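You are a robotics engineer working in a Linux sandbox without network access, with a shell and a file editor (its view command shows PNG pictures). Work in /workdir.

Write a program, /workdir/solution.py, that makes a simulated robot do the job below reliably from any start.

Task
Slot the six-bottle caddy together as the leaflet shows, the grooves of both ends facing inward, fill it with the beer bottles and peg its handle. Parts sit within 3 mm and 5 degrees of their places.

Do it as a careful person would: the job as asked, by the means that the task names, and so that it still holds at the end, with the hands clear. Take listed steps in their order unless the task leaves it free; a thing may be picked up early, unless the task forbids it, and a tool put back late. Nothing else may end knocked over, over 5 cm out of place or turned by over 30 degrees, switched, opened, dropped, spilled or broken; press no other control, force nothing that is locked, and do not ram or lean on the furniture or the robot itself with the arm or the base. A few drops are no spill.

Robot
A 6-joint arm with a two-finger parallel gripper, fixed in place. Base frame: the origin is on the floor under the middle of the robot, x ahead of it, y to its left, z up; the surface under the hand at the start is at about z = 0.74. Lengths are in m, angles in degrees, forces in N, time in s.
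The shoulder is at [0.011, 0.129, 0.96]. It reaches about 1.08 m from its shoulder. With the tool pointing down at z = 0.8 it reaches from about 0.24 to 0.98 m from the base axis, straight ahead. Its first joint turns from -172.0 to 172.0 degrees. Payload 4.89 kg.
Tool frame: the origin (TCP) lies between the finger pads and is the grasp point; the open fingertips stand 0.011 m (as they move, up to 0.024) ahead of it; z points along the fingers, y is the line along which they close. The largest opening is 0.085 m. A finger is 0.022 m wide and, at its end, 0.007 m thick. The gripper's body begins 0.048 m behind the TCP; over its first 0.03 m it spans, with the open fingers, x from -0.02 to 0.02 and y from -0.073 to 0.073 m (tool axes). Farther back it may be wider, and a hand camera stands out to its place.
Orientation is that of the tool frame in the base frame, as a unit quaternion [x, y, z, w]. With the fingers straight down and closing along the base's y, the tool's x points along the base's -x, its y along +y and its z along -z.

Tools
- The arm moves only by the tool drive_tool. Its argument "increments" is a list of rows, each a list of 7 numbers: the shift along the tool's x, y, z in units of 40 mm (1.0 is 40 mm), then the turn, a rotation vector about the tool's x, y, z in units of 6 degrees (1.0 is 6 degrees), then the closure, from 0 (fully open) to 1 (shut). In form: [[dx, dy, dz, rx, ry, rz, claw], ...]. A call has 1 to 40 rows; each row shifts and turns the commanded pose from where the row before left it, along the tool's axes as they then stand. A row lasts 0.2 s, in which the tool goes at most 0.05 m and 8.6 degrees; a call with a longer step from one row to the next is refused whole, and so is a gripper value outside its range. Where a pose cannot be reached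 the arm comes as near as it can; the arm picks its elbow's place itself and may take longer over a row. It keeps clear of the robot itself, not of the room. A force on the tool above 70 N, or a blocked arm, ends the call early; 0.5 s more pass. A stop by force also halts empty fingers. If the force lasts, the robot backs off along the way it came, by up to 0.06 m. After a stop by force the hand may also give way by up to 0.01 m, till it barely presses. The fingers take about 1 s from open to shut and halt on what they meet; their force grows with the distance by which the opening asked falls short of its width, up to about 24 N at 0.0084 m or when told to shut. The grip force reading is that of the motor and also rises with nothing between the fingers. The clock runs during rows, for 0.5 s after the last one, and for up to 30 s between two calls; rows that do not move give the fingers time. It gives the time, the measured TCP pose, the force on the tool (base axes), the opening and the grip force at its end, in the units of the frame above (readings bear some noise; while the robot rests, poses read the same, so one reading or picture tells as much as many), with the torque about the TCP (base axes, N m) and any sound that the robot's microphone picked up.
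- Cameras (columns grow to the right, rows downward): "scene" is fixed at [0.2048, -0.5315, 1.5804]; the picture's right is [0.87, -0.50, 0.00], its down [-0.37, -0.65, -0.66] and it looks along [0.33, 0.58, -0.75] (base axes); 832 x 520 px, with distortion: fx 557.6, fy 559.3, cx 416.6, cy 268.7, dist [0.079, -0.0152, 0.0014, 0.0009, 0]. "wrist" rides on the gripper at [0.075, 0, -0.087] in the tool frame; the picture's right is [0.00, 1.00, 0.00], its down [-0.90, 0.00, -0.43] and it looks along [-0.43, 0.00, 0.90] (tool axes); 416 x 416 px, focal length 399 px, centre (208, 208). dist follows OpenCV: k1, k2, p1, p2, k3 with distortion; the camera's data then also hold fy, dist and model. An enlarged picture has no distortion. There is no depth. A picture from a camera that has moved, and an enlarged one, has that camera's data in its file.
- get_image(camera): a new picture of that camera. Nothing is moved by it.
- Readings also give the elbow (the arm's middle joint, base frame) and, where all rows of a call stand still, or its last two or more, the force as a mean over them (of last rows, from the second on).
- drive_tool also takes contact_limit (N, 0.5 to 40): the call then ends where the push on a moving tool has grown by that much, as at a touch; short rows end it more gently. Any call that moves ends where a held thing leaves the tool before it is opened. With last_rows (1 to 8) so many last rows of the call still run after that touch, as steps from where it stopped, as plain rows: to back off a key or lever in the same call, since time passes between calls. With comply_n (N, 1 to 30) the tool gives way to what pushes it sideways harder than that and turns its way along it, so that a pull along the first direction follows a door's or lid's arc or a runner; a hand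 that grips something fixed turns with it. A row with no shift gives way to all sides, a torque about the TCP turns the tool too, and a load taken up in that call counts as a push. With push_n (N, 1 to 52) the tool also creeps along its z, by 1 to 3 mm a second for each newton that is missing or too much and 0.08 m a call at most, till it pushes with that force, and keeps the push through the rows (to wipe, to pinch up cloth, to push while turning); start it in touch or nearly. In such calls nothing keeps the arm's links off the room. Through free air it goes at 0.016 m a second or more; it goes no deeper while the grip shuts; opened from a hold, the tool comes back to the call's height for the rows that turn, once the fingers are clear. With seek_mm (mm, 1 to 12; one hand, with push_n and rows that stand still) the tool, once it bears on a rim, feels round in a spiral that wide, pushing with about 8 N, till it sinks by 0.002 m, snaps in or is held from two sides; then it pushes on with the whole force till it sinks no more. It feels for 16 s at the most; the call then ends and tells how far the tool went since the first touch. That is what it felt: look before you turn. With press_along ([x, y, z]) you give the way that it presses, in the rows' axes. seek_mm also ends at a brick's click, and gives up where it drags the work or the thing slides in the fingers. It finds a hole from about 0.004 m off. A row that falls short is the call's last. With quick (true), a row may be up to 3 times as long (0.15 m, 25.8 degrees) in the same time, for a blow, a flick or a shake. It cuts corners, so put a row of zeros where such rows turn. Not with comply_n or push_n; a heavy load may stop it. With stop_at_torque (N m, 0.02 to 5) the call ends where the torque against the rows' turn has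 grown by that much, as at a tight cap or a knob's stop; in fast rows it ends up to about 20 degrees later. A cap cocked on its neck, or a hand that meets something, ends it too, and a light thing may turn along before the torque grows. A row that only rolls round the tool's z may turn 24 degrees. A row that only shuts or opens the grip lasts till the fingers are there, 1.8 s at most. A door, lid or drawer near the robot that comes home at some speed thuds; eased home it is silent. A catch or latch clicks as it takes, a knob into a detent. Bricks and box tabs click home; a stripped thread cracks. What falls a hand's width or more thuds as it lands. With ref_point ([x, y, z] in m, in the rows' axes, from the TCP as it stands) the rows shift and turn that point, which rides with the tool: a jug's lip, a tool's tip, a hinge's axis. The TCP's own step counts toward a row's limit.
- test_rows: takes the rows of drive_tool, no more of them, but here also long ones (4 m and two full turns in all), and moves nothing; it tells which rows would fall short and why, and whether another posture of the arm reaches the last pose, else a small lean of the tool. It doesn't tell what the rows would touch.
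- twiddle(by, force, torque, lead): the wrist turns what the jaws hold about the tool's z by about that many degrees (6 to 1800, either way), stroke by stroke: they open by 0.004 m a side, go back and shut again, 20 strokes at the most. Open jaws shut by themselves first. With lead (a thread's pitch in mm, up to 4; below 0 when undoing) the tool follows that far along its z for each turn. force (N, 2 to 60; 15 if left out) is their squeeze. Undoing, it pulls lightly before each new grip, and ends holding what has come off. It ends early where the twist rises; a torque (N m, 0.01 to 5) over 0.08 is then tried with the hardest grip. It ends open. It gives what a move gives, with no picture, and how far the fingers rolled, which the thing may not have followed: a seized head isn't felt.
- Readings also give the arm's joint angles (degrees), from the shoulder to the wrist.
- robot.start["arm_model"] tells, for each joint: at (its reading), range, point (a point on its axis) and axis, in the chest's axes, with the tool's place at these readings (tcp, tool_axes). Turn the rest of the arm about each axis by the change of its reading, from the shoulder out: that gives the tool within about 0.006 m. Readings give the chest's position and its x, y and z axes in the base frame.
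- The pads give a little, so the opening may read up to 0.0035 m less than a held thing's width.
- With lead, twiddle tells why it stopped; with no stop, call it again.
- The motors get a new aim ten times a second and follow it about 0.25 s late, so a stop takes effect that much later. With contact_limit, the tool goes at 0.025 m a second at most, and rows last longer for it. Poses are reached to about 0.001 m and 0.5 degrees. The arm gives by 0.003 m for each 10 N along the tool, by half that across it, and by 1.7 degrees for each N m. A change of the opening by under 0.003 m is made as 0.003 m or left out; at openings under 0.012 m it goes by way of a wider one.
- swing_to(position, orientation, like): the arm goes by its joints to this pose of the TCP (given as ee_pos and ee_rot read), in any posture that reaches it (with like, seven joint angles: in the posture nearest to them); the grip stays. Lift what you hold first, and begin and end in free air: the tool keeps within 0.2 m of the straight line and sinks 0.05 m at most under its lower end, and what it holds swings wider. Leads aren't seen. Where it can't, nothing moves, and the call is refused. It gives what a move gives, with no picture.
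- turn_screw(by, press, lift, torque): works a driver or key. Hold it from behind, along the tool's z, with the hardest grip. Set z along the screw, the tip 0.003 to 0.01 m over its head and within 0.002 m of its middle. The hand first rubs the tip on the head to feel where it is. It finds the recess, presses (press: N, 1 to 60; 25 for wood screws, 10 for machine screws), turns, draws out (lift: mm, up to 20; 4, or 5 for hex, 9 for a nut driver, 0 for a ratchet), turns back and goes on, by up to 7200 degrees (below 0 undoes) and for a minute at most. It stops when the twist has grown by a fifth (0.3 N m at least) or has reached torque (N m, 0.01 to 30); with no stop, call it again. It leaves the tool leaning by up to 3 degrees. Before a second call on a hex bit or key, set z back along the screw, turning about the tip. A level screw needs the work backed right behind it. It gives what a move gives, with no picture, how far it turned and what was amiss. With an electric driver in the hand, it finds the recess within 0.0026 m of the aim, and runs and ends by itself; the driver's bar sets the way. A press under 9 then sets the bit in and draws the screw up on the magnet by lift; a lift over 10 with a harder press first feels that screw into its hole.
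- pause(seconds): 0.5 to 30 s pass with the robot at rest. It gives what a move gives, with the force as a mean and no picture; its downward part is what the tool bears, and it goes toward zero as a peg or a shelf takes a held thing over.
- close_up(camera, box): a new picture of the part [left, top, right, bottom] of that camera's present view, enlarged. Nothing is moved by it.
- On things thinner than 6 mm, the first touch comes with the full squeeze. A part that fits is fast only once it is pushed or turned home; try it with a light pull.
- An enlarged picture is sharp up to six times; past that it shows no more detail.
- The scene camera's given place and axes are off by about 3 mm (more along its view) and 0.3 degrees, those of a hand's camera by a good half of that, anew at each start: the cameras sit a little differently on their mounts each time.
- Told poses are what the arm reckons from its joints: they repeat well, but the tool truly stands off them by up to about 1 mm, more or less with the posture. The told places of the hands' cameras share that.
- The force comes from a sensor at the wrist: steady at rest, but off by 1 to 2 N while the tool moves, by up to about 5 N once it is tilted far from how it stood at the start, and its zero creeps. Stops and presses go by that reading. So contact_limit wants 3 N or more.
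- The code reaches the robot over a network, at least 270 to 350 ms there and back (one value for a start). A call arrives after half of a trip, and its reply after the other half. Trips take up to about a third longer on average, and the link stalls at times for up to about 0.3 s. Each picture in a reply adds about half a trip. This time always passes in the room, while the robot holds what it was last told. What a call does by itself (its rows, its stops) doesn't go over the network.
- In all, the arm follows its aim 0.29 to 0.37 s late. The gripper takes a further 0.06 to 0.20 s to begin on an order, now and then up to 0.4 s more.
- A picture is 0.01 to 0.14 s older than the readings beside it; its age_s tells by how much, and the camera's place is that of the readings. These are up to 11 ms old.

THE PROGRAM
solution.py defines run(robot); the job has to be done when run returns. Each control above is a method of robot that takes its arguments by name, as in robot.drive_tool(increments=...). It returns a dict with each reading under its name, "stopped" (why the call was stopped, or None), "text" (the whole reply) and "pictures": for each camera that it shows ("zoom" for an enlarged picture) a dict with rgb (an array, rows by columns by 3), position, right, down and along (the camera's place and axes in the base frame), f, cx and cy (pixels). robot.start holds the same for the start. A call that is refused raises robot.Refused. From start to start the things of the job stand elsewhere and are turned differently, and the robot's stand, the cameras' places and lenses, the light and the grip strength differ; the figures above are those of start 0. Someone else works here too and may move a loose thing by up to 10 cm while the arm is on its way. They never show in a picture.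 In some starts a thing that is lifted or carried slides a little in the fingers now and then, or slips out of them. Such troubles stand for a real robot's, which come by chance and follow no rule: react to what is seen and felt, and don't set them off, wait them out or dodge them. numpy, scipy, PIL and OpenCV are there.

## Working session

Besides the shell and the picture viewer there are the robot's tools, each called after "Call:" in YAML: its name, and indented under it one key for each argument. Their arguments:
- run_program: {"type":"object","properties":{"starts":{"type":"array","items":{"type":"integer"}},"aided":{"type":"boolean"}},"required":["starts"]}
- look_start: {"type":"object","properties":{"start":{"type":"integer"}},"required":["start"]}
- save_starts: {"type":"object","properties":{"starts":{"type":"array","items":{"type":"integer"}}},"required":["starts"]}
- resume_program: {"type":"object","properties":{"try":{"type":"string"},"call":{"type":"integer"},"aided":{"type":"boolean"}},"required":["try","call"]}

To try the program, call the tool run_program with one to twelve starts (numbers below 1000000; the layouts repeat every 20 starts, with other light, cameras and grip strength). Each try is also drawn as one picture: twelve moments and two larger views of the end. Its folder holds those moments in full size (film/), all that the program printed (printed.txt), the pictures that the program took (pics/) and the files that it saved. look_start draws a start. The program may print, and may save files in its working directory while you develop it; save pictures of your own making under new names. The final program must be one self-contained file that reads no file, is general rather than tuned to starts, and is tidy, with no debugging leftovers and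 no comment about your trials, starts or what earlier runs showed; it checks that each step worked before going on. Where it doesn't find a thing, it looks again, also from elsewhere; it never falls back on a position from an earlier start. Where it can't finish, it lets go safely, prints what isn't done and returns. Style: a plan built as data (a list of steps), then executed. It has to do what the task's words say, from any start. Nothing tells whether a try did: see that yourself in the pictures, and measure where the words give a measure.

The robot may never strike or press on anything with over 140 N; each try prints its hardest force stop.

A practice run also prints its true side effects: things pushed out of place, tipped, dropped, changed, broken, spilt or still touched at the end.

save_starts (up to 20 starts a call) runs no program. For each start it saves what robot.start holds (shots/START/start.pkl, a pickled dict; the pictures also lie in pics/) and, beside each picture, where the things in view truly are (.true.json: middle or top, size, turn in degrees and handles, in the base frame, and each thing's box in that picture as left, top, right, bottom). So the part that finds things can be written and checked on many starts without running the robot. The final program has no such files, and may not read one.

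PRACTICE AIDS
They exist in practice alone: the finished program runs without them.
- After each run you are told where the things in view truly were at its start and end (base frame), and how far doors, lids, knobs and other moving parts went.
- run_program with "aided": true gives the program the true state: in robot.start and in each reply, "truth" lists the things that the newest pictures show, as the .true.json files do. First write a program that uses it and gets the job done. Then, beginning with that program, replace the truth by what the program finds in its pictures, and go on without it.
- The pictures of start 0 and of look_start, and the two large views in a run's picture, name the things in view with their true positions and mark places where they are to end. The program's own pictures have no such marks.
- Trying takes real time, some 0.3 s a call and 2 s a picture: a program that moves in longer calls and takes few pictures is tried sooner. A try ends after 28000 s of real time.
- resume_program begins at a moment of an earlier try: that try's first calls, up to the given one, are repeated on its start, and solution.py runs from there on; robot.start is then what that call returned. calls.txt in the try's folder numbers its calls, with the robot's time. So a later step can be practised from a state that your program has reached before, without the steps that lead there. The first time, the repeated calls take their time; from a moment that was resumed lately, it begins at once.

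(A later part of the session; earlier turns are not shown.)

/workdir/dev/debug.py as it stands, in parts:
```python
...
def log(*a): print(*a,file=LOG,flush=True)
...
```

```bash
cd /workdir; for c in "165 286 316" "174 325 342" "172 406 418" "167 694 712"; do set -- $c; echo "== $c"; awk -v a=$2 -v b=$3 '/^   d[0-9]+/{n=substr($1,2)+0} /^TROUBLE/{n=$2} n>=a&&n<=b' runs/053_start$1/log.txt | grep -v "^  fit.*, .*sup" | cut -c1-150; done; python3 - <<'E'
import glob,re
for R in sorted(glob.glob('runs/053*')):
    t=open(R+'/log.txt').read()
    if 'STEP 20' not in t: continue
    t=t[t.index('STEP 19'):t.index('STEP 20')]
    hs=re.findall(r'^  handle \[[\d, ]+\] \[ *(-?[\d.]+)',t,re.M)
    ho=re.findall(r'^  holes (\[.*?\]) \[+ *(-?[\d.]+)',t,re.M)
    print(R[5:],'find',hs,'miss',[h[1] for h in ho],ho[-1][0])
E
```

```text
== 165 286 316
TROUBLE 286 Awkward('no way to bring the maple slat to its place')
   d289 t649 r1 [732.9  35.1 900.3] F [-0.6 -0.2 -0.8] M [ 0.01 -0.01 -0.02] w21.9    
   d290 t656 r23 [ 673.1  389.1 1169. ] F [ 0.2 -0.4 -0.5] M [-0.01 -0.01 -0.01] w21.9    
   d293 t665 r19 [ 765.1  287.3 1020. ] F [-0.7  0.4 -1.2] M [ 0.01  0.01 -0.  ] w21.9    
   d295 t672 r24 [ 765.3  339.5 1020. ] F [-0.1  0.8 -0.2] M [0. 0. 0.] w21.9    
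   d297 t680 r34 [ 795.5  287.4 1020.6] F [-0.3  0.7 -0.9] M [ 0.02 -0.01 -0.  ] w21.9    
  confirm [294, 296, 298] [778.32 300.84 766.21  80.95  -7.39  -8.66] [0.62 0.66 0.97] 0.86
   d299 t686 r14 [ 770.2  293.4 1029.6] F [ 0.1  0.1 -0.9] M [ 0.   -0.   -0.01] w21.9    
   d301 t692 r24 [ 769.8  345.6 1030.1] F [0.1 0.7 0.1] M [ 0.02 -0.   -0.01] w21.9    
   d303 t700 r34 [ 799.5  294.4 1030.2] F [0.1 0.9 0.1] M [-0.    0.02  0.  ] w21.9    
  confirm [300, 302, 304] [791.54 322.92 797.25  11.01   9.48  -8.39] [0.68 0.34 0.81] 0.29
TROUBLE 304 Awkward('no way to bring the maple slat to its place')
   d307 t707 r1 [ 799.5  294.4 1030.3] F [0. 1. 0.] M [-0.01  0.02 -0.01] w21.9    
  choose [778.32 300.84 766.21] grip [0] roll 27
   d308 t709 r1 [ 799.5  294.4 1030.3] F [-0.6  0.9  0. ] M [-0.    0.02 -0.01] w36.0    
   d309 t716 r32 [782.3 323.1 828.1] F [-0.7 -0.2 -0.8] M [-0.    0.01  0.01] w36.0    
  fit [310] [ 0.05 -0.57 -0.    0.    0.   -0.1 ] sup [0.72] [178] 0.1s
   d311 t720 r9 [781.7 316.5 785.9] F [0.2 0.1 3. ] M [-0.07 -0.08  0.02] w36.0 {'contact_limit': 6}   
  fit [312] [-0.   -0.47 -0.1   0.    0.    0.55] sup [0.72] [156] 0.1s
   d313 t722 r1 [781.6 317.5 788.8] F [-1.4  1.9  8.7] M [ 0.1   0.26 -0.06] w0.0    
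TROUBLE 313 Missing('the fingers missed the maple slat')
   d316 t725 r1 [781.7 317.5 789. ] F [-0.4 -0.1 -1. ] M [ 0.02  0.   -0.02] w29.9    
== 174 325 342
   d327 t700 r6 [635.4 131.1 888.7] F [0.5 0.1 0. ] M [ 0.01 -0.04 -0.03] w6.0    
   d329 t703 r4 [636.4 132.  888.5] F [ 0.2  0.2 -0.2] M [ 0.03 -0.1  -0.01] w6.0    
   d330 t704 r4 [636.3 132.1 888.3] F [0.6 0.1 0. ] M [ 0.02 -0.08 -0.03] w6.0    
   d331 t706 r4 [636.6 131.6 888.9] F [1.2 1.1 0. ] M [ 0.01 -0.03 -0.02] w6.0    
   d332 t708 r4 [636.4 131.8 888.7] F [ 0.3  0.4 -1. ] M [ 0.01 -0.05 -0.03] w6.0    
   d333 t710 r4 [635.5 131.2 888.2] F [ 0.5  0.3 -0.1] M [ 0.01 -0.05 -0.01] w6.0    
   d334 t711 r4 [636.5 131.8 888.2] F [1.  1.2 0.1] M [ 0.03 -0.07 -0.03] w6.0    
   d335 t713 r4 [636.2 131.7 888.7] F [1.2 0.6 0.2] M [-0.01 -0.06 -0.04] w6.0    
  align 335 [-0.03 -0.1  -0.36 -0.03  0.31  0.51]
   d336 t714 r2 [636.5 131.4 881.8] F [-0.8  1.4  2.3] M [-0.    0.13  0.07] w6.0    
   d337 t716 r2 [636.3 131.5 876. ] F [0.4 0.8 2.5] M [-0.07 -0.07  0.01] w6.0    
  feel [] level 34.0 left 26.5 miss [ 0.55  0.11 25.09  0.53  0.41 27.92] felt [0. 0. 0. 0. 0. 0.]
   d338 t718 r13 [635.9 132.  862.7] F [0.6 0.  1.6] M [ 0.13 -0.03 -0.02] w6.0 {'contact_limit': 5} stopped in row 5: the force on the tool changed b
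   d339 t719 r10 [636.  131.7 862.6] F [0.9 0.2 1.2] M [ 0.12 -0.02 -0.02] w6.0 {'contact_limit': 5} stopped in row 3: the force on the tool changed b
TROUBLE 339 Trouble('the maple slat caught on its way')
   d342 t724 r13 [635.8 132.3 901. ] F [ 0.6  0.3 -0.7] M [ 0.02 -0.09 -0.02] w6.0    
== 172 406 418
TROUBLE 406 Awkward('no way to bring the short divider to its place')
   d409 t848 r1 [744.1  75.5 868.2] F [-0.1  0.5 -0.2] M [-0.01  0.03 -0.  ] w17.6    
  choose [636.71 418.37 765.18] grip [0] roll -63
   d410 t850 r1 [744.   75.5 868.2] F [0.  0.5 0.3] M [-0.03  0.03  0.01] w68.8    
   d411 t858 r38 [607.8 418.  822.9] F [ 0.1  0.2 -0.5] M [0.01 0.01 0.01] w68.8    
   d412 t859 r1 [607.7 417.9 824. ] F [ 0.3 -0.2 -0.2] M [0.01 0.03 0.01] w68.8    
  fit [413] [ 0.57 -0.25  0.22  0.    0.    0.04] sup [0.92] [206] 0.1s
   d414 t862 r9 [606.3 418.3 780.1] F [0.1 0.2 0. ] M [0.01 0.02 0.04] w68.8 {'contact_limit': 6}   
  fit [415] [-1.33  0.9   0.02  0.    0.    0.52] sup [0.43] [197] 0.0s
TROUBLE 415 Missing('the short divider is not where it was')
   d418 t865 r1 [606.4 418.2 780.1] F [0.  0.3 0.2] M [0.   0.02 0.05] w68.8    
== 167 694 712
   d694 t1408 r1 [657.9 -47.1 916.9] F [-0.3 -0.6 -1.6] M [0.04 0.03 0.  ] w0.0    
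TROUBLE 694 Missing('the peg slipped out of the fingers')
   d697 t1410 r1 [657.9 -47.1 916.9] F [-0.6 -0.5 -1.5] M [0.03 0.03 0.01] w30.1    
   d698 t1413 r9 [657.9 -46.9 962.1] F [-1.4 -0.6 -0.9] M [0.01 0.02 0.01] w30.1 {'contact_limit': 10}   
   d699 t1418 r17 [ 538.3 -120.4 1170. ] F [-0.9 -0.9 -1.1] M [0.   0.03 0.01] w30.1    
   d702 t1425 r19 [661.9 -46.8 933.7] F [-1.1 -0.9 -1.1] M [0.02 0.04 0.02] w30.1    
   d704 t1432 r30 [662.1 -41.3 934. ] F [-1.1 -1.3 -0.8] M [0.01 0.03 0.04] w30.1    
  confirm [703, 705] [658.24 -43.79 799.16   5.37   0.28  -2.94] [0.88 0.46] 0.47
  choose [658.24 -43.79 799.16] grip [0] roll 14
   d706 t1436 r7 [659.2 -50.1 856.7] F [-1.  -1.  -0.7] M [0.02 0.02 0.04] w30.1    
  fit [707] [ 1.71 -2.47 -0.01  0.    0.    0.11] sup [0.49] [54] 0.0s
TROUBLE 707 Missing('the peg is not where it was')
   d710 t1439 r1 [659.1 -50.  856.8] F [-0.9 -0.9 -0.6] M [0.01 0.02 0.03] w30.1    
   d711 t1444 r21 [ 536.3 -122.6 1168.5] F [-1.  -0.9 -0.9] M [0.04 0.02 0.01] w30.1    
053_start163 find ['-100.97', '-0.18'] miss ['0.56', '0.89', '-0.58'] [-0.5  -0.32]
053_start164 find ['-99.86', '-0.21'] miss ['-0.35', '0.08'] [ 0.08 -0.31]
053_start165 find ['-102.81', '-0.96'] miss ['-0.03', '-0.21'] [-0.86 -0.51]
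053_start166 find ['-101.17', '-1.89'] miss ['0.71', '-1.58'] [0.57 0.6 ]
053_start167 find ['-101.49', '-1.08'] miss ['1.11', '0.09', '-1.27'] [0.04 1.88]
053_start168 find ['-101.23', '-0.8'] miss ['0.69', '-0.76'] [-0.5 -0.1]
053_start169 find ['-101.55', '-1.28'] miss ['0.42', '-0.15', '-0.88'] [ 0.29 -0.23]
053_start170 find ['-97.53', '-0.41'] miss ['0.7', '0.06'] [0.54 0.82]
053_start171 find ['-93.45', '-0.4'] miss ['0.47', '0.36', '-0.45', '-0.85', '-0.71', '0.2'] [3.86 1.36]
053_start172 find ['-100.41', '1.03'] miss ['-0.22', '0.32', '0.66'] [ 0.57 -0.38]
053_start174 find ['-100.63', '-1.81'] miss ['0.03', '-0.28', '-1.16'] [0.39 0.5 ]
```

```bash
cd /workdir; ls; ls src dev runs; wc -l src/*; cat dev/build.sh; grep -n "log(" src/*.py
```

```text
__pycache__
dev
pics
runs
shots
solution.py
src
src_030
src_031
src_034
src_035
src_036
src_045
src_049
src_051
src_053
src_old1
src_v1
start0
view
dev:
base.py
build.sh
cal1.py
cal2.py
crop.py
debug.py
dims.py
drops.py
feas.py
holds.py
holdtest.py
holdview.py
hv.py
layouts.py
lean.py
leans.py
lib.py
rematch.py
replay.py
seg.sh
show.py
slides.py
slidetest.py
sum.sh
t1.py
t2.py
t3.py
t4.py
t5.py
t6.py
tail.sh
taps.py
tb.py
tcommon.py
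tips.py
truth.py
util.py

runs:
052_start134
052_start152
052_start153
052_start154
052_start155
052_start156
052_start157
052_start158
052_start159
052_start160
052_start161
052_start162
053_start163
053_start164
053_start165
053_start166
053_start167
053_start168
053_start169
053_start170
053_start171
053_start172
053_start173
053_start174

src:
a_geometry.py
b_shapes.py
c_vision.py
d_arm.py
e_room.py
f_parts.py
g1_site.py
g2_job.py
h_plan.py
   73 src/a_geometry.py
  211 src/b_shapes.py
  330 src/c_vision.py
  162 src/d_arm.py
  107 src/e_room.py
  120 src/f_parts.py
  376 src/g1_site.py
  514 src/g2_job.py
   55 src/h_plan.py
 1948 total
#!/bin/bash
# usage: build.sh [last step] [run folder, step to resume]
cd /workdir; cat src/[a-h]*.py dev/debug.py $EXTRA > solution.py
echo "LAST=${1:-99}" >> solution.py
if [ -n "$2" ]; then echo "RESUME=('$2',$3)" >> solution.py; grep -E "^(STEP $3 |END)" runs/$2/log.txt | head -1; else echo "RESUME=None" >> solution.py; fi
python3 -m py_compile solution.py
src/c_vision.py:301:    red = cv2.GaussianBlur(np.log(view.tone) @ np.float32([1.4, -2.4, 1]), (0, 0), 0.5 * view.f / distance)
src/g1_site.py:351:        log('  strays', [v.n for v in views], *[(vector(T)[:3].round(), float(round(e, 2))) for e, T in found[:4]])
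src/g1_site.py:371:                log('  confirm', [v.n for v in views], vector(fit.pose), fit.agreed / (fit.shown + 3), '%.2f' % evidence(views, part.shape, fit.pose, others))
src/g2_job.py:106:        log('  seek', self.left(), self.miss(), self.arm.reply['text'][:500])
src/g2_job.py:294:        log('  placed', miss, 'floor', vector(self.floor.pose))
src/g2_job.py:332:        log('  handle', [v.n for v in views], vector(inverse(seat) @ fit.pose), fit.agreed / (fit.shown + 3), self.holes(seat) - about(END_X))
src/g2_job.py:355:            log('  holes', leans, fitting.miss())
src/g2_job.py:382:        log('  holes', self.holes(seat) - about(END_X), vector(inverse(seat) @ handle.pose))
```

```bash
cd /workdir; cat src/a_geometry.py src/b_shapes.py src/c_vision.py
```

```text
"""Builds the six-bottle caddy, fills it and pegs its handle.

Lengths are in mm and angles in degrees; a pose is a 4 x 4 matrix.
"""
from copy import copy
from dataclasses import dataclass
from functools import lru_cache
from itertools import islice, product

import cv2
import numpy as np
from numpy.linalg import inv as inverse
from scipy.spatial import ConvexHull
from scipy.spatial.transform import Rotation


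# ---------------------------------------------------------------- poses

def pose(x=0.0, y=0.0, z=0.0, yaw=0.0):
    return motion([x, y, z, 0, 0, yaw])


def motion(v):
    """The pose of a shift v[:3] and a rotation vector v[3:]."""
    T = np.eye(4)
    T[:3, :3] = cv2.Rodrigues(np.radians(np.array(v[3:6], float)))[0]
    T[:3, 3] = v[:3]
    return T


def vector(T):
    return np.r_[T[:3, 3], Rotation.from_matrix(T[:3, :3]).as_rotvec(degrees=True)]


def apply(T, points):
    return np.asarray(points, float) @ T[:3, :3].T + T[:3, 3]


def shifted(T, shift):
    moved = T.copy()
    moved[:3, 3] += shift
    return moved


def along(T, x=0.0, y=0.0, z=0.0):
    """T shifted along its own axes."""
    return T @ pose(x, y, z)


def heading(T):
    return np.degrees(np.arctan2(T[1, 0], T[0, 0]))


def levelled(T):
    return pose(*T[:3, 3], heading(T))


def about_frame(frame, v):
    """The motion v, given in that frame, as one in the base frame."""
    return frame @ motion(v) @ inverse(frame)


def unit(v):
    return v / np.linalg.norm(v, axis=-1, keepdims=True)


def first(pair):
    return pair[0]


UP = np.array([0.0, 0.0, 1.0])


# ---------------------------------------------------------------- shapes

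ROUNDING = 1.2


class Shape:
    """Straight edges and round sections about z to look for, and convex solids that block and hide.

    An edge is its two end points and, on a box, the normals of its two faces scaled by their widths.
    """

    def __init__(self):
        self.edges, self.tubes, self.solids = [], [], []
        self.skin = np.zeros((0, 3))

    def line(self, *points):
        self.edges += [np.array([a, b, (0, 0, 0), (0, 0, 0)], float) for a, b in zip(points, points[1:])]
        return self

    def loop(self, *points):
        return self.line(*points, points[0])

    def rim(self, xs, ys, z):
        return self.loop((xs[0], ys[0], z), (xs[1], ys[0], z), (xs[1], ys[1], z), (xs[0], ys[1], z))

    def ring(self, radius, z, x=0.0, y=0.0):
        return self.loop(*(circle(radius * 1.005, z, 24) + [x, y, 0]))

    def solid(self, points):
        hull = ConvexHull(points)
        self.solids.append(np.unique(hull.equations.round(6), axis=0))
        sides = hull.points[np.concatenate([hull.simplices[:, pair] for pair in ([0, 1], [1, 2], [2, 0])])]
        skin = np.concatenate([self.skin, hull.points, spaced(sides, 7.0)[0]])
        self.skin = skin[np.unique(np.floor(skin / 6), axis=0, return_index=True)[1]]
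        return self

    def block(self, xs, ys, zs):
        return self.solid(list(product(xs, ys, zs)))

    def box(self, xs, ys, zs):
        """A block with its twelve edges."""
        spans = np.array([xs, ys, zs], float)
        sizes = np.diff(spans)[:, 0]
        for (run, a, b), i, j in product(((0, 1, 2), (1, 2, 0), (2, 0, 1)), (0, 1), (0, 1)):
            edge = np.zeros((4, 3))
            edge[:2, run], edge[:2, a], edge[:2, b] = spans[run], spans[a, i], spans[b, j]
            edge[2, a], edge[3, b] = (2 * i - 1) * sizes[b], (2 * j - 1) * sizes[a]
            self.edges.append(edge)
        return self.block(xs, ys, zs)

    def tube(self, low, high, outlined=True):
        """A round section between two (radius, z) pairs."""
        if outlined:
            self.tubes.append((low, high))
        return self.solid(np.concatenate([circle(*low, 12), circle(*high, 12)]))

    def add(self, other, T):
        self.edges += [np.r_[apply(T, edge[:2]), edge[2:] @ T[:3, :3].T] for edge in other.edges]
        self.solids += [planes @ inverse(T) for planes in other.solids]
        self.skin = np.concatenate([self.skin, apply(T, other.skin)])
        return self

    def outline(self, spacing, eye):
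        """Points, with tangents, along the edges and the round sections' outlines as seen from eye.

        A box's edges are rounded; those that lie within its outline count only between two well-seen faces.
        """
        edges = np.reshape(self.edges, (-1, 4, 3))
        plain = ~edges[:, 2].any(1)
        ends, faces = edges[~plain, :2], edges[~plain, 2:]
        widths = np.einsum("efk,ek->ef", faces, unit(eye - ends.mean(1)))
        outer = widths.prod(1) < 0
        shares = np.where(outer[:, None], np.abs(widths / np.linalg.norm(faces, axis=2))[:, ::-1], 1)
        inset = ROUNDING * np.einsum("ef,efk->ek", 1 - unit(shares), unit(faces))
        edges = [*edges[plain, :2], *(ends - inset[:, None])[outer | (widths.min(1) > 9)]]
        for low, high in self.tubes:
            slope = (high[0] - low[0]) / (high[1] - low[1])
            share = (low[0] + slope * (eye[2] - low[1])) / max(np.hypot(*eye[:2]), 1e-6)
            if abs(share) < 0.9:
                for a in np.arctan2(eye[1], eye[0]) + np.arccos(share) * np.array([-1, 1]):
                    edges.append(np.array([(r * np.cos(a), r * np.sin(a), z) for r, z in (low, high)]))
        return spaced(np.array(edges), spacing)


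def spaced(edges, spacing):
    """Points along the edges, their tangents, and how many points share the edge of each."""
    spans = edges[:, 1] - edges[:, 0]
    counts = np.maximum(1, (np.linalg.norm(spans, axis=1) / spacing).astype(int))
    index = np.repeat(np.arange(len(edges)), counts)
    share = (np.arange(len(index)) - np.repeat(np.cumsum(counts) - counts, counts) + 0.5) / counts[index]
    return edges[index, 0] + share[:, None] * spans[index], unit(spans)[index], counts[index]


def circle(radius, z, count):
    turn = np.arange(count) * 2 * np.pi / count
    return np.column_stack([radius * np.cos(turn), radius * np.sin(turn), np.full(count, z)])


def about(half, middle=0.0):
    return middle - half, middle + half


TABLE_Z, FLOOR_Z, TRAY_Z, SLAT_RISE = 740.0, 758.0, 760.0, 19.0
END_X, GROOVE_Y, NOTCH_X, PEG_X = 102.3, 65.75, 33.6, 116.3
TENON, SHOULDER, HOLE_Z, END_TOP = 15.0, 90.0, 178.0, 203.0
HANDLE_HALF, HANDLE_HEIGHT = 130.3, 19.6


def floor_shape():
    """Origin: the middle of the top face; x runs from end to end."""
    shape = Shape().rim(about(123.1), about(85), 0).block(about(123), about(85), (-18, 0))
    for x in (-END_X, END_X):
        shape.rim(about(6.2, x), about(45.3), 0)
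    return shape.rim(about(93.5), about(4.85), 0)


def end_shape():
    """Origin: where the tenon meets the board; the grooves face +x."""
    shape, t = Shape(), 5.8
    half = [(56, SHOULDER), (25, 165.7), (25, 191.8), (14.8, END_TOP)]
    profile = half + [(-y, z) for y, z in half[::-1]]
    for x in (-t, t):
        shape.line(*[(x, y, z) for y, z in profile])
        shape.loop(*[(x, y * 8.05, HOLE_Z + z * 10.7) for y, z in ((-1, -1), (1, -1), (1, 1), (-1, 1))])
    for side in (-1, 1):
        near, far = side * (GROOVE_Y - 3.55), side * (GROOVE_Y + 3.55)
        top = [(-t, side * 56), (-t, side * 79), (t, side * 79), (t, far), (0.5, far), (0.5, near), (t, near),
               (t, side * 56)]
        shape.line(*[(x, y, SHOULDER) for x, y in top])
        for x, y in top[1:4] + top[6:7]:
            shape.line((x, y, 0), (x, y, SHOULDER))
        shape.line((-t, side * 14.8, END_TOP), (t, side * 14.8, END_TOP))
    shape.block(about(t), about(79), (0, SHOULDER)).block(about(t), about(45), (-TENON, 0))
    shape.solid([(x, y, z) for x in (-t, t) for y, z in profile[:2] + profile[-2:]])
    return shape.solid([(x, y, z) for x in (-t, t) for y, z in profile[1:-1]])


def slat_shape():
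    """Origin: the middle of the top edge; its rounding shows as a line just short of each end."""
    shape = Shape().box(about(100.4), about(2.85), (-28, 0))
    for x in about(99.5):
        shape.line((x, -2.2, 0), (x, 2.2, 0))
    return shape


def divider_shape(half, height, notches, mouth):
    """Origin: the middle of the top edge; the notches, at those x, are 30 deep and open at z = mouth."""
    shape, ys = Shape().box(about(half), about(4.35), (-height, 0)), about(4.35)
    for x in (side for notch in notches for side in about(5.3, notch)):
        shape.line((x, ys[0], -30), (x, ys[0], mouth), (x, ys[1], mouth), (x, ys[1], -30))
    return shape


def handle_shape():
    """Origin: the middle of the top face."""
    shape = Shape().box(about(HANDLE_HALF), about(7.3), (-HANDLE_HEIGHT, 0))
    return shape.ring(4.05, 0, -PEG_X).ring(4.05, 0, PEG_X)


def bottle_shape():
    """Origin: the middle of the cap's top."""
    shape = Shape().ring(12.9, 0).ring(26.5, -163.5).tube((14.6, -6), (12.8, 0), False)
    profile = [(26.4, -166), (26.4, -85), (23.4, -67), (15.2, -48), (13.2, -33), (11.5, -6)]
    for low, high in zip(profile, profile[1:]):
        shape.tube(low, high)
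    return shape


def peg_shape():
    """Origin: the middle of the head's top."""
    shape = Shape().ring(5.1, 0).tube((6.5, -1.5), (5.1, 0), False)
    return shape.tube((6.5, -28), (6.5, -1.5)).tube((3.5, -43.5), (3.5, -28))


FLOOR, END, SLAT = floor_shape(), end_shape(), slat_shape()
HANDLE, BOTTLE, PEG = handle_shape(), bottle_shape(), peg_shape()
LONG_DIVIDER, SHORT_DIVIDER = divider_shape(92.7, 66, about(NOTCH_X), 0), divider_shape(61.1, 60, [0], -60)
TRAY = Shape().box(about(154), about(144), (TABLE_Z - TRAY_Z, 0))
TABLE = Shape().block((330, 1500), about(1200), (-40, 0))


def fingertip(opening):
    """How far the fingertips stand ahead of the TCP."""
    return float(np.interp(opening, [0, 15, 30, 45, 60, 85], [24, 23.8, 22.8, 21, 18.2, 11]))


@lru_cache(maxsize=None)
def fingers(opening, margin=0.0):
    """The fingers and their links in the tool frame."""
    shape, gap, tip = Shape(), opening / 2 - margin / 2, fingertip(opening) + margin
    wide, back = np.interp(opening, [10, 40, 85], [64, 68, 69]), np.interp(opening, [10, 40, 85], [-64, -72, -87])
    finger = [(gap, tip), (gap + 7.5 + margin, tip), (gap + 13 + margin, tip - 14), (gap + 13 + margin, tip - 40),
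              (gap, tip - 40)]
    inner = [(gap, tip - 37), (gap + 17, tip - 37), (gap + 17, tip - 48), (20, -80), (6, -80), (6, -58)]
    outer = [(gap + 15, tip - 37), (gap + 33, tip - 41), (gap + 34, tip - 47), (wide, back + 3), (wide, back - 7),
             (30, -95), (gap + 10, tip - 50)]
    for side, (half, profile) in product((-1, 1), ((11, finger), (19.5, inner), (14, outer))):
        shape.solid([(x, side * y, z) for x in about(half + margin) for y, z in profile])
    return shape


def palm_shape():
    """The gripper's body with its camera, in the tool frame."""
    shape = Shape().block(about(20), about(42), (-85, -48)).tube((40, -200), (40, -76), False)
    shape.block((-59, -35), about(22), (-122, -78)).block((30, 85), about(7), (-130, -98))
    return shape.block((58, 103), about(15), (-118, -73))


PALM = palm_shape()


# ---------------------------------------------------------------- pictures

class View:
    """One picture with the pose that the robot tells for its camera."""

    def __init__(self, picture):
        self.rgb = np.asarray(picture["rgb"])
        self.f, self.centre = picture["f"], np.array([picture["cx"], picture["cy"]])
        axes = np.column_stack([picture[k] for k in ("right", "down", "along")])
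        self.told = np.eye(4)
        self.told[:3, :3] = Rotation.from_matrix(axes).as_matrix()
        self.told[:3, 3] = np.array(picture["position"]) * 1000
        self.camera, self.tool, self.subject, self.blockers = self.told, None, None, []
        self.size = np.array(self.rgb.shape[1::-1])
        self.tone = cv2.GaussianBlur(np.sqrt(self.rgb.astype(np.float32) + 8), (0, 0), 0.7)
        self.layers, self.unexplained = [self.tone], np.ones(self.rgb.shape[:2], np.float32)

    def since(self, earlier):
        """This view without the edges that an earlier picture of the same place has too."""
        view = copy(self)
        view.layers = [self.tone] + ([self.tone - earlier.tone] if earlier else [])
        return view

    def less(self, bodies):
        """This view without the edges of those bodies."""
        view = copy(self)
        view.unexplained = self.unexplained.copy()
        for k, (shape, T) in enumerate(bodies):
            if shape.edges:
                _, pixels, _, scales, *_ = visible_edges(self, shape, T, bodies[:k] + bodies[k + 1:], 2)
                for pixel, scale in zip(pixels.astype(int), scales):
                    cv2.circle(view.unexplained, pixel, round(1.5 + 1.2 / scale), 0, cv2.FILLED)
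        return view

    def pixels(self, local):
        return self.centre + self.f * local[..., :2] / np.maximum(local[..., 2:], 1.0)

    def project(self, points):
        return self.pixels(apply(inverse(self.camera), points))

    def inside(self, pixels, margin=4):
        """Which of the pixels are in the picture and not left out of it."""
        columns, rows = np.moveaxis(np.clip(pixels, 0, self.size - 1).astype(int), -1, 0)
        return np.all((pixels > margin) & (pixels < self.size - margin), axis=-1) & (self.unexplained[rows, columns] > 0)

    def sample(self, pixels, image=None):
        """The picture's values on a 2-d grid of pixels."""
        grid = (pixels - 0.5).astype(np.float32)
        return cv2.remap(self.tone if image is None else image, grid[..., 0], grid[..., 1],
                         cv2.INTER_LINEAR, borderMode=cv2.BORDER_REPLICATE)


def hidden(points, eye, bodies, margin):
    """Which points lie behind one of the bodies, (shape, pose) pairs, seen from eye, by more than the margin."""
    result = np.zeros(len(points), bool)
    for shape, T in bodies:
        inv = inverse(T)
        start, ray = apply(inv, points), apply(inv, eye) - apply(inv, points)
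        for planes in shape.solids:
            depth = start @ planes[:, :3].T + planes[:, 3] + margin
            rate = ray @ planes[:, :3].T
            cut = -depth / np.where(np.abs(rate) < 1e-9, 1e-9, rate)
            enter = np.where(rate < 0, cut, 0).max(1)
            leave = np.where(rate >= 0, cut, 1).min(1)
            result |= np.maximum(enter, 0) < np.minimum(leave, 1)
    return result


def visible_edges(view, shape, T, blockers, spacing=5):
    """The edge points that the view shows, with their pixels, pixel normals, mm per pixel, weights and tangents."""
    local = inverse(view.camera) @ T
    scale = max(np.linalg.norm(local[:3, 3]), 150.0) / view.f
    points, tangents, counts = shape.outline(spacing * scale, inverse(local)[:3, 3])
    seen = apply(local, points)
    pixels = view.pixels(seen)
    along = view.pixels(apply(local, points + tangents)) - pixels
    scales = seen[:, 2] / view.f
    weights = 0.5 / np.sqrt(np.maximum(counts, 3)) / ((0.12 + 3e-4 * seen[:, 2]) ** 2 + (0.35 * scales) ** 2)
    keep = view.inside(pixels) & (seen[:, 2] > 20) & (np.linalg.norm(along, axis=1) * scales > 0.25)
    for bodies, margin in (([(shape, T)], 1.1), ([*blockers, *view.blockers], 0.2)):
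        keep[keep] = ~hidden(apply(T, points[keep]), view.camera[:3, 3], bodies, margin)
    normals = unit(along[keep])[:, ::-1] * [-1, 1]
    return points[keep], pixels[keep], normals, scales[keep], weights[keep], tangents[keep]


def find_edges(view, pixels, normals, reach):
    """The offset along each normal of the likeliest picture edge within reach, and its strength."""
    step = max(0.5, reach.max() / 40)
    count = int(np.ceil((reach.max() + 2) / step))
    offsets = np.arange(-count, count + 1) * step
    tangents = np.column_stack([normals[:, 1], -normals[:, 0]])
    line = pixels[:, None] + offsets[None, :, None] * normals[:, None]
    profiles = np.mean([[view.sample(line + s * tangents[:, None], layer) for layer in view.layers]
                        for s in (-3, -1.5, 0, 1.5, 3)], axis=0)
    slope = np.linalg.norm(profiles[:, :, 2:] - profiles[:, :, :-2], axis=3).min(0) / (2 * step)
    left, mid, right = slope[:, :-2], slope[:, 1:-1], slope[:, 2:]
    offsets = offsets[2:-2]
    near = np.exp(-1.5 * (offsets / reach[:, None]) ** 2) * (np.abs(offsets) <= reach[:, None])
    score = np.where((mid >= left) & (mid > right), np.sqrt(mid) * near, 0)
    rows, best = np.arange(len(pixels)), score.argmax(1)
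    a, b, c = left[rows, best], mid[rows, best], right[rows, best]
    fine = np.clip(0.5 * (a - c) / np.minimum(a - 2 * b + c, -1e-6), -0.5, 0.5)
    return offsets[best] + fine * step, np.where(score[rows, best] > 0, b, 0)


@dataclass
class Fit:
    """Fitted values and how sure they are; for each sighting, the edge points in view and those that agree."""
    values: np.ndarray
    spread: np.ndarray
    shown: np.ndarray
    agreed: np.ndarray
    pose: np.ndarray = None

    def support(self, which=slice(None)):
        return self.agreed[which].sum() / (self.shown[which].sum() + 3)

    def merit(self):
        return self.agreed.sum() * self.support()


def adjust(sightings, blockers, sigmas, reaches):
    """Finds the values that lay model edges on picture edges.

    A sighting is (view, shape, place); place(values) is the shape's pose as that view sees it.
    sigmas tell how far each value may be from zero, reaches how far (mm) each round looks.
    """
    sigmas = np.array(sigmas, float)
    free = np.flatnonzero(sigmas > 0)
    values, spread = np.zeros(len(sigmas)), sigmas.copy()
    for reach in reaches:
        found = []
        for k, (view, shape, place) in enumerate(sightings):
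            fellows = [(s, at(values)) for v, s, at in sightings if v.rgb is view.rgb and at is not place]
            points, pixels, normals, scales, weights, _ = visible_edges(view, shape, place(values), [*blockers, *fellows])
            if len(points):
                offsets, strength = find_edges(view, pixels, normals, np.maximum(reach / scales, 1.5))
                goal = (pixels * normals).sum(1) + offsets
                found.append((view, place, points, normals, goal, scales, weights, strength, np.full(len(goal), k)))
        if not found:
            return Fit(values, spread, np.zeros(len(sightings)), np.zeros(len(sightings)))

        def misses(v):
            return np.concatenate([((view.project(apply(place(v), points)) * normals).sum(1) - goal) * scales
                                   for view, place, points, normals, goal, scales, *_ in found])

        scales, weights, strength, owner = (np.concatenate([f[k] for f in found]) for k in (5, 6, 7, 8))
        trust = np.clip((strength - 0.04) / 0.2, 0, 1)
        noise = np.hypot(0.15, 0.35 * scales)
        miss = misses(values)
        slopes = np.column_stack([(misses(values + 0.01 * np.eye(len(values))[k]) - miss) / 0.01 for k in free])
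        change = np.zeros(len(free))
        for width in (1.0, 0.6, 0.4, 0.3, 0.3, 0.3):
            rest = miss + slopes @ change
            weight = weights * trust / (1 + (rest / np.maximum(width * reach, noise)) ** 2) ** 2
            normal = slopes.T @ (slopes * weight[:, None]) + np.diag(sigmas[free] ** -2)
            change = -np.linalg.solve(normal, slopes.T @ (weight * miss) + values[free] / sigmas[free] ** 2)
        values[free] += change
    spread[free] = np.sqrt(np.diag(np.linalg.inv(normal)))
    agree = (np.abs(miss + slopes @ change) < np.hypot(0.5, 0.8 * scales)) * np.clip(2 * trust, 0, 1)
    return Fit(values, spread, *(np.bincount(owner, w, len(sightings)) for w in (np.ones(len(owner)), agree)))


NEAR, WIDE = (3.5, 2.5, 1.5, 1, 0.8), (8, 5, 3, 2, 1.2, 0.8)
FLAT = (6, 6, 0.5, 0, 0, 3)


def fit_pose(views, shape, guess, sigmas, blockers=(), reaches=NEAR, pivot=None):
    """The pose near guess at which the shape matches the views; sigmas are in the pivot's axes, or in level ones."""
    def place(values):
        return about_frame(levelled(guess) if pivot is None else pivot, values) @ guess

    fit = adjust([(view, shape, place) for view in views], blockers, sigmas, reaches)
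    fit.pose = place(fit.values)
    return fit


def evidence(views, shape, T, blockers):
    """The share of the shape's edges that the views show plainly, along that one of its axes that has the least."""
    shown, plain = np.zeros(3), np.zeros(3)
    for view in views:
        points, pixels, normals, scales, _, tangents = visible_edges(view, shape, T, blockers)
        if len(points):
            offsets, strength = find_edges(view, pixels, normals, np.maximum(1.2 / scales, 1.5))
            near = np.abs(offsets * scales) < np.hypot(0.7, scales)
            axes = np.abs(tangents).argmax(1)
            shown += np.bincount(axes, minlength=3)
            plain += np.bincount(axes, near * np.clip((strength - 0.1) / 0.15, 0, 1), 3)
    return (plain / (shown + 1))[shown >= min(np.median(shown), 20)].min()


def edge_directions(layers, blur, mask):
    """How strongly and in which direction edges run that all layers have, as doubled-angle vectors."""
    slopes = np.array([[cv2.Sobel(layer, -1, k, 1 - k, scale=0.125) for k in (0, 1)] for layer in layers])
    (xx, xy), (_, yy) = np.einsum("aijk,bijk->abij", slopes[0], slopes[0])
    energy = (slopes ** 2).sum((1, 4)).min(0)
    weight = mask * energy / (energy + 0.06) / (xx + yy + 1e-6)
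    return cv2.GaussianBlur(np.dstack([(yy - xx) * weight, -2 * xy * weight]), (0, 0), blur)


def apart(shape, poses, distance, count):
    """The first few of the poses that lie well apart."""
    chosen = []
    for T in poses:
        if all(travel(shape, T, other) > distance for other in chosen):
            chosen.append(T)
        if len(chosen) == count:
            break
    return chosen


def scour(views, shape, guess, spans, sigmas, blockers=(), pivot=None):
    """Fits of the shape at the likeliest poses within those spans of guess, which are taken like the sigmas."""
    pivot, rng, models = levelled(guess) if pivot is None else pivot, np.random.default_rng(0), []
    for view in views:
        points, _, _, scales, _, tangents = visible_edges(view, shape, guess, blockers, 8)
        if len(points):
            field = edge_directions(view.layers, 1.1 / scales.mean(), view.unexplained)
            models.append((view, np.stack([points, points + tangents]), field))
    tries = np.zeros((1, 6))
    for share in (1, 0.15, 0.05):
        jitter = rng.uniform(-share, share, (6000, 6)) * spans
        tries = np.r_[tries, np.clip(rng.choice(tries, len(jitter)) + jitter, -np.array(spans), spans)]
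        turns, moves = Rotation.from_rotvec(np.radians(tries[:, 3:])), np.tile(np.eye(4), (len(tries), 1, 1))
        moves[:, :3, :3], moves[:, :3, 3] = turns.as_matrix(), turns.apply(tries[:, :3])
        poses, scores = pivot @ moves @ inverse(pivot) @ guess, np.zeros(len(tries))
        for view, points, field in models:
            local = inverse(view.camera) @ poses
            here, ahead = view.pixels(points[:, None] @ local[:, :3, :3].transpose(0, 2, 1) + local[:, None, :3, 3])
            angle = 2 * np.arctan2(*np.moveaxis(ahead - here, 2, 0))
            scores += (view.sample(here, field) * np.dstack([np.cos(angle), np.sin(angle)])).sum((1, 2))
        order = np.argsort(-scores)[:150]
        tries = tries[order]
    return [fit_pose(views, shape, T, sigmas, blockers, NEAR[1:], pivot) for T in apart(shape, poses[order], 2, 4)]


def likeliest(*arguments):
    return max(scour(*arguments), key=Fit.merit)


def edge_field(view, xs, ys, z, cell):
    """The edge directions on the level z, on a grid."""
    fine = [(v[:, None] + np.array([-1, 1]) * cell / 4).ravel().astype(np.float32) for v in (xs, ys)]
    to_camera = inverse(view.camera).astype(np.float32)
    pixels = view.pixels(fine[0][:, None, None] * to_camera[:3, 0] + fine[1][None, :, None] * to_camera[:3, 1]
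                         + z * to_camera[:3, 2] + to_camera[:3, 3])
    field = edge_directions([view.sample(pixels, layer) for layer in view.layers], 1.2, view.inside(pixels))
    return cv2.resize(field, (len(ys), len(xs)), interpolation=cv2.INTER_AREA)


def search(views, shape, stances, xs, ys, cell, count, possible=None):
    """The poses, out of the stances moved anywhere within xs and ys, at which the views best show the shape."""
    pad = int(max(np.abs(apply(T, shape.skin)[:, :2]).max() for T in stances) / cell) + 2
    grid = [np.arange(low - pad * cell, high + (pad + 1) * cell, cell) for low, high in (xs, ys)]
    rows, columns = (len(g) - 2 * pad for g in grid)
    middle = np.array([np.mean(xs), np.mean(ys), 0])
    fields, found = {}, []
    for stance in stances:
        score, T = np.zeros((rows, columns), np.float32), shifted(stance, middle)
        for view in views:
            eye = view.camera[:3, 3]
            points, tangents, _ = shape.outline(2.5 * cell, apply(inverse(T), eye))
            chosen = np.linspace(0, len(points) - 1, min(len(points), 160)).astype(int)
            points, tangents = apply(T, points[chosen]), tangents[chosen] @ T[:3, :3].T
            keep = ~hidden(points, eye, [(shape, T)], 1.1)
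            for point, tangent in zip(points[keep], tangents[keep]):
                level = round(point[2] / cell) * cell
                if (view, level) not in fields:
                    fields[view, level] = cv2.split(edge_field(view, *grid, level, cell))
                slant = (point - eye) / (point[2] - eye[2])
                i, j = np.clip(np.round((point - middle + slant * (level - point[2]))[:2] / cell).astype(int) + pad,
                               0, 2 * pad)
                angle = 2 * np.arctan2(*(tangent - slant * tangent[2])[1::-1])
                for field, share in zip(fields[view, level], (np.cos(angle), np.sin(angle))):
                    cv2.scaleAdd(field[i:i + rows, j:j + columns], share, score, score)
        peaks = np.argwhere(score == cv2.dilate(score, np.ones((7, 7))))
        for i, j in peaks[np.argsort(-score[tuple(peaks.T)])[:count]]:
            found.append((score[i, j], shifted(stance, [grid[0][i + pad], grid[1][j + pad], 0])))
    poses = (T for _, T in sorted(found, key=first, reverse=True)[:40 * count] if not possible or possible(T))
    return apart(shape, poses, 4 * cell, count)


def travel(shape, A, B):
    """The farthest that any point of the shape lies apart between two poses."""
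    return np.linalg.norm(apply(A, shape.skin) - apply(B, shape.skin), axis=1).max()


def spot(views, shape, stances, xs, ys, cell, blockers=(), count=4, possible=None):
    """Fits of the shape at the likeliest places within xs and ys, the best first."""
    fits = []
    for T in search(views, shape, stances, xs, ys, cell, count, possible):
        finer = [pose(yaw=turn) @ shifted(T, -T[:3, 3] * [1, 1, 0]) for turn in range(-3, 4)]
        T, = search(views, shape, finer, about(3 * cell, T[0, 3]), about(3 * cell, T[1, 3]), 2, 1)
        fits.append(fit_pose(views, shape, T, (6, 6, 3, 0, 0, 3), blockers))
        fits[-1].pose[2, 3] = T[2, 3]
    return sorted(fits, key=Fit.merit, reverse=True)


def reddish(view, distance):
    """The pixels of narrow things, about that far away, that are more wine-red than what surrounds them."""
    red = cv2.GaussianBlur(np.log(view.tone) @ np.float32([1.4, -2.4, 1]), (0, 0), 0.5 * view.f / distance)
    wide, narrow = (cv2.getStructuringElement(cv2.MORPH_ELLIPSE, (int(mm * view.f / distance) | 1,) * 2) for mm in (22, 4))
    return cv2.morphologyEx(np.uint8(cv2.morphologyEx(red, cv2.MORPH_TOPHAT, wide) > 0.05), cv2.MORPH_OPEN, narrow)


def rays(view, pixels):
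    return unit(np.c_[(pixels - view.centre) / view.f, np.ones(len(pixels))]) @ view.camera[:3, :3].T


def overlap(view, mask, shape, T):
    """How well the shape at T and the mask's pixels round it cover each other, from 0 to 1."""
    eye, outline = view.camera[:3, 3], view.project(apply(T, shape.skin))
    margin = 0.3 * np.ptp(outline, axis=0).max()
    pixels = np.mgrid[0:1:40j, 0:1:40j].reshape(2, -1).T * (np.ptp(outline, axis=0) + 2 * margin) + outline.min(0) - margin
    covered = hidden(eye + 2000 * rays(view, pixels), eye, [(shape, T)], 0)
    marked = (view.sample(pixels[None], mask)[0] > 0) & view.inside(pixels)
    return (covered & marked).sum() / (covered | marked).sum()


def spot_reddish(view, shape, stances, possible):
    """The possible poses, out of the stances moved anywhere, of a small reddish shape; the likeliest first."""
    eye, found = view.camera[:3, 3], []
    distance = (stances[0][2, 3] - eye[2]) / view.camera[2, 2]
    mask, middles = reddish(view, distance), [apply(T, shape.skin).mean(0) for T in stances]
    _, _, stats, centres = cv2.connectedComponentsWithStats(mask)
    areas = stats[:, cv2.CC_STAT_AREA] * (distance / view.f) ** 2
    for ray in rays(view, centres + 0.5)[(areas > 70) & (areas < 900)]:
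        poses = (shifted(T, eye + ray * (middle[2] - eye[2]) / ray[2] - middle) for T, middle in zip(stances, middles))
        found += sorted(((overlap(view, mask, shape, T), T) for T in poses if possible(T)), key=first)[-1:]
    return [T for score, T in sorted(found, key=first, reverse=True) if score > 0.45]
```

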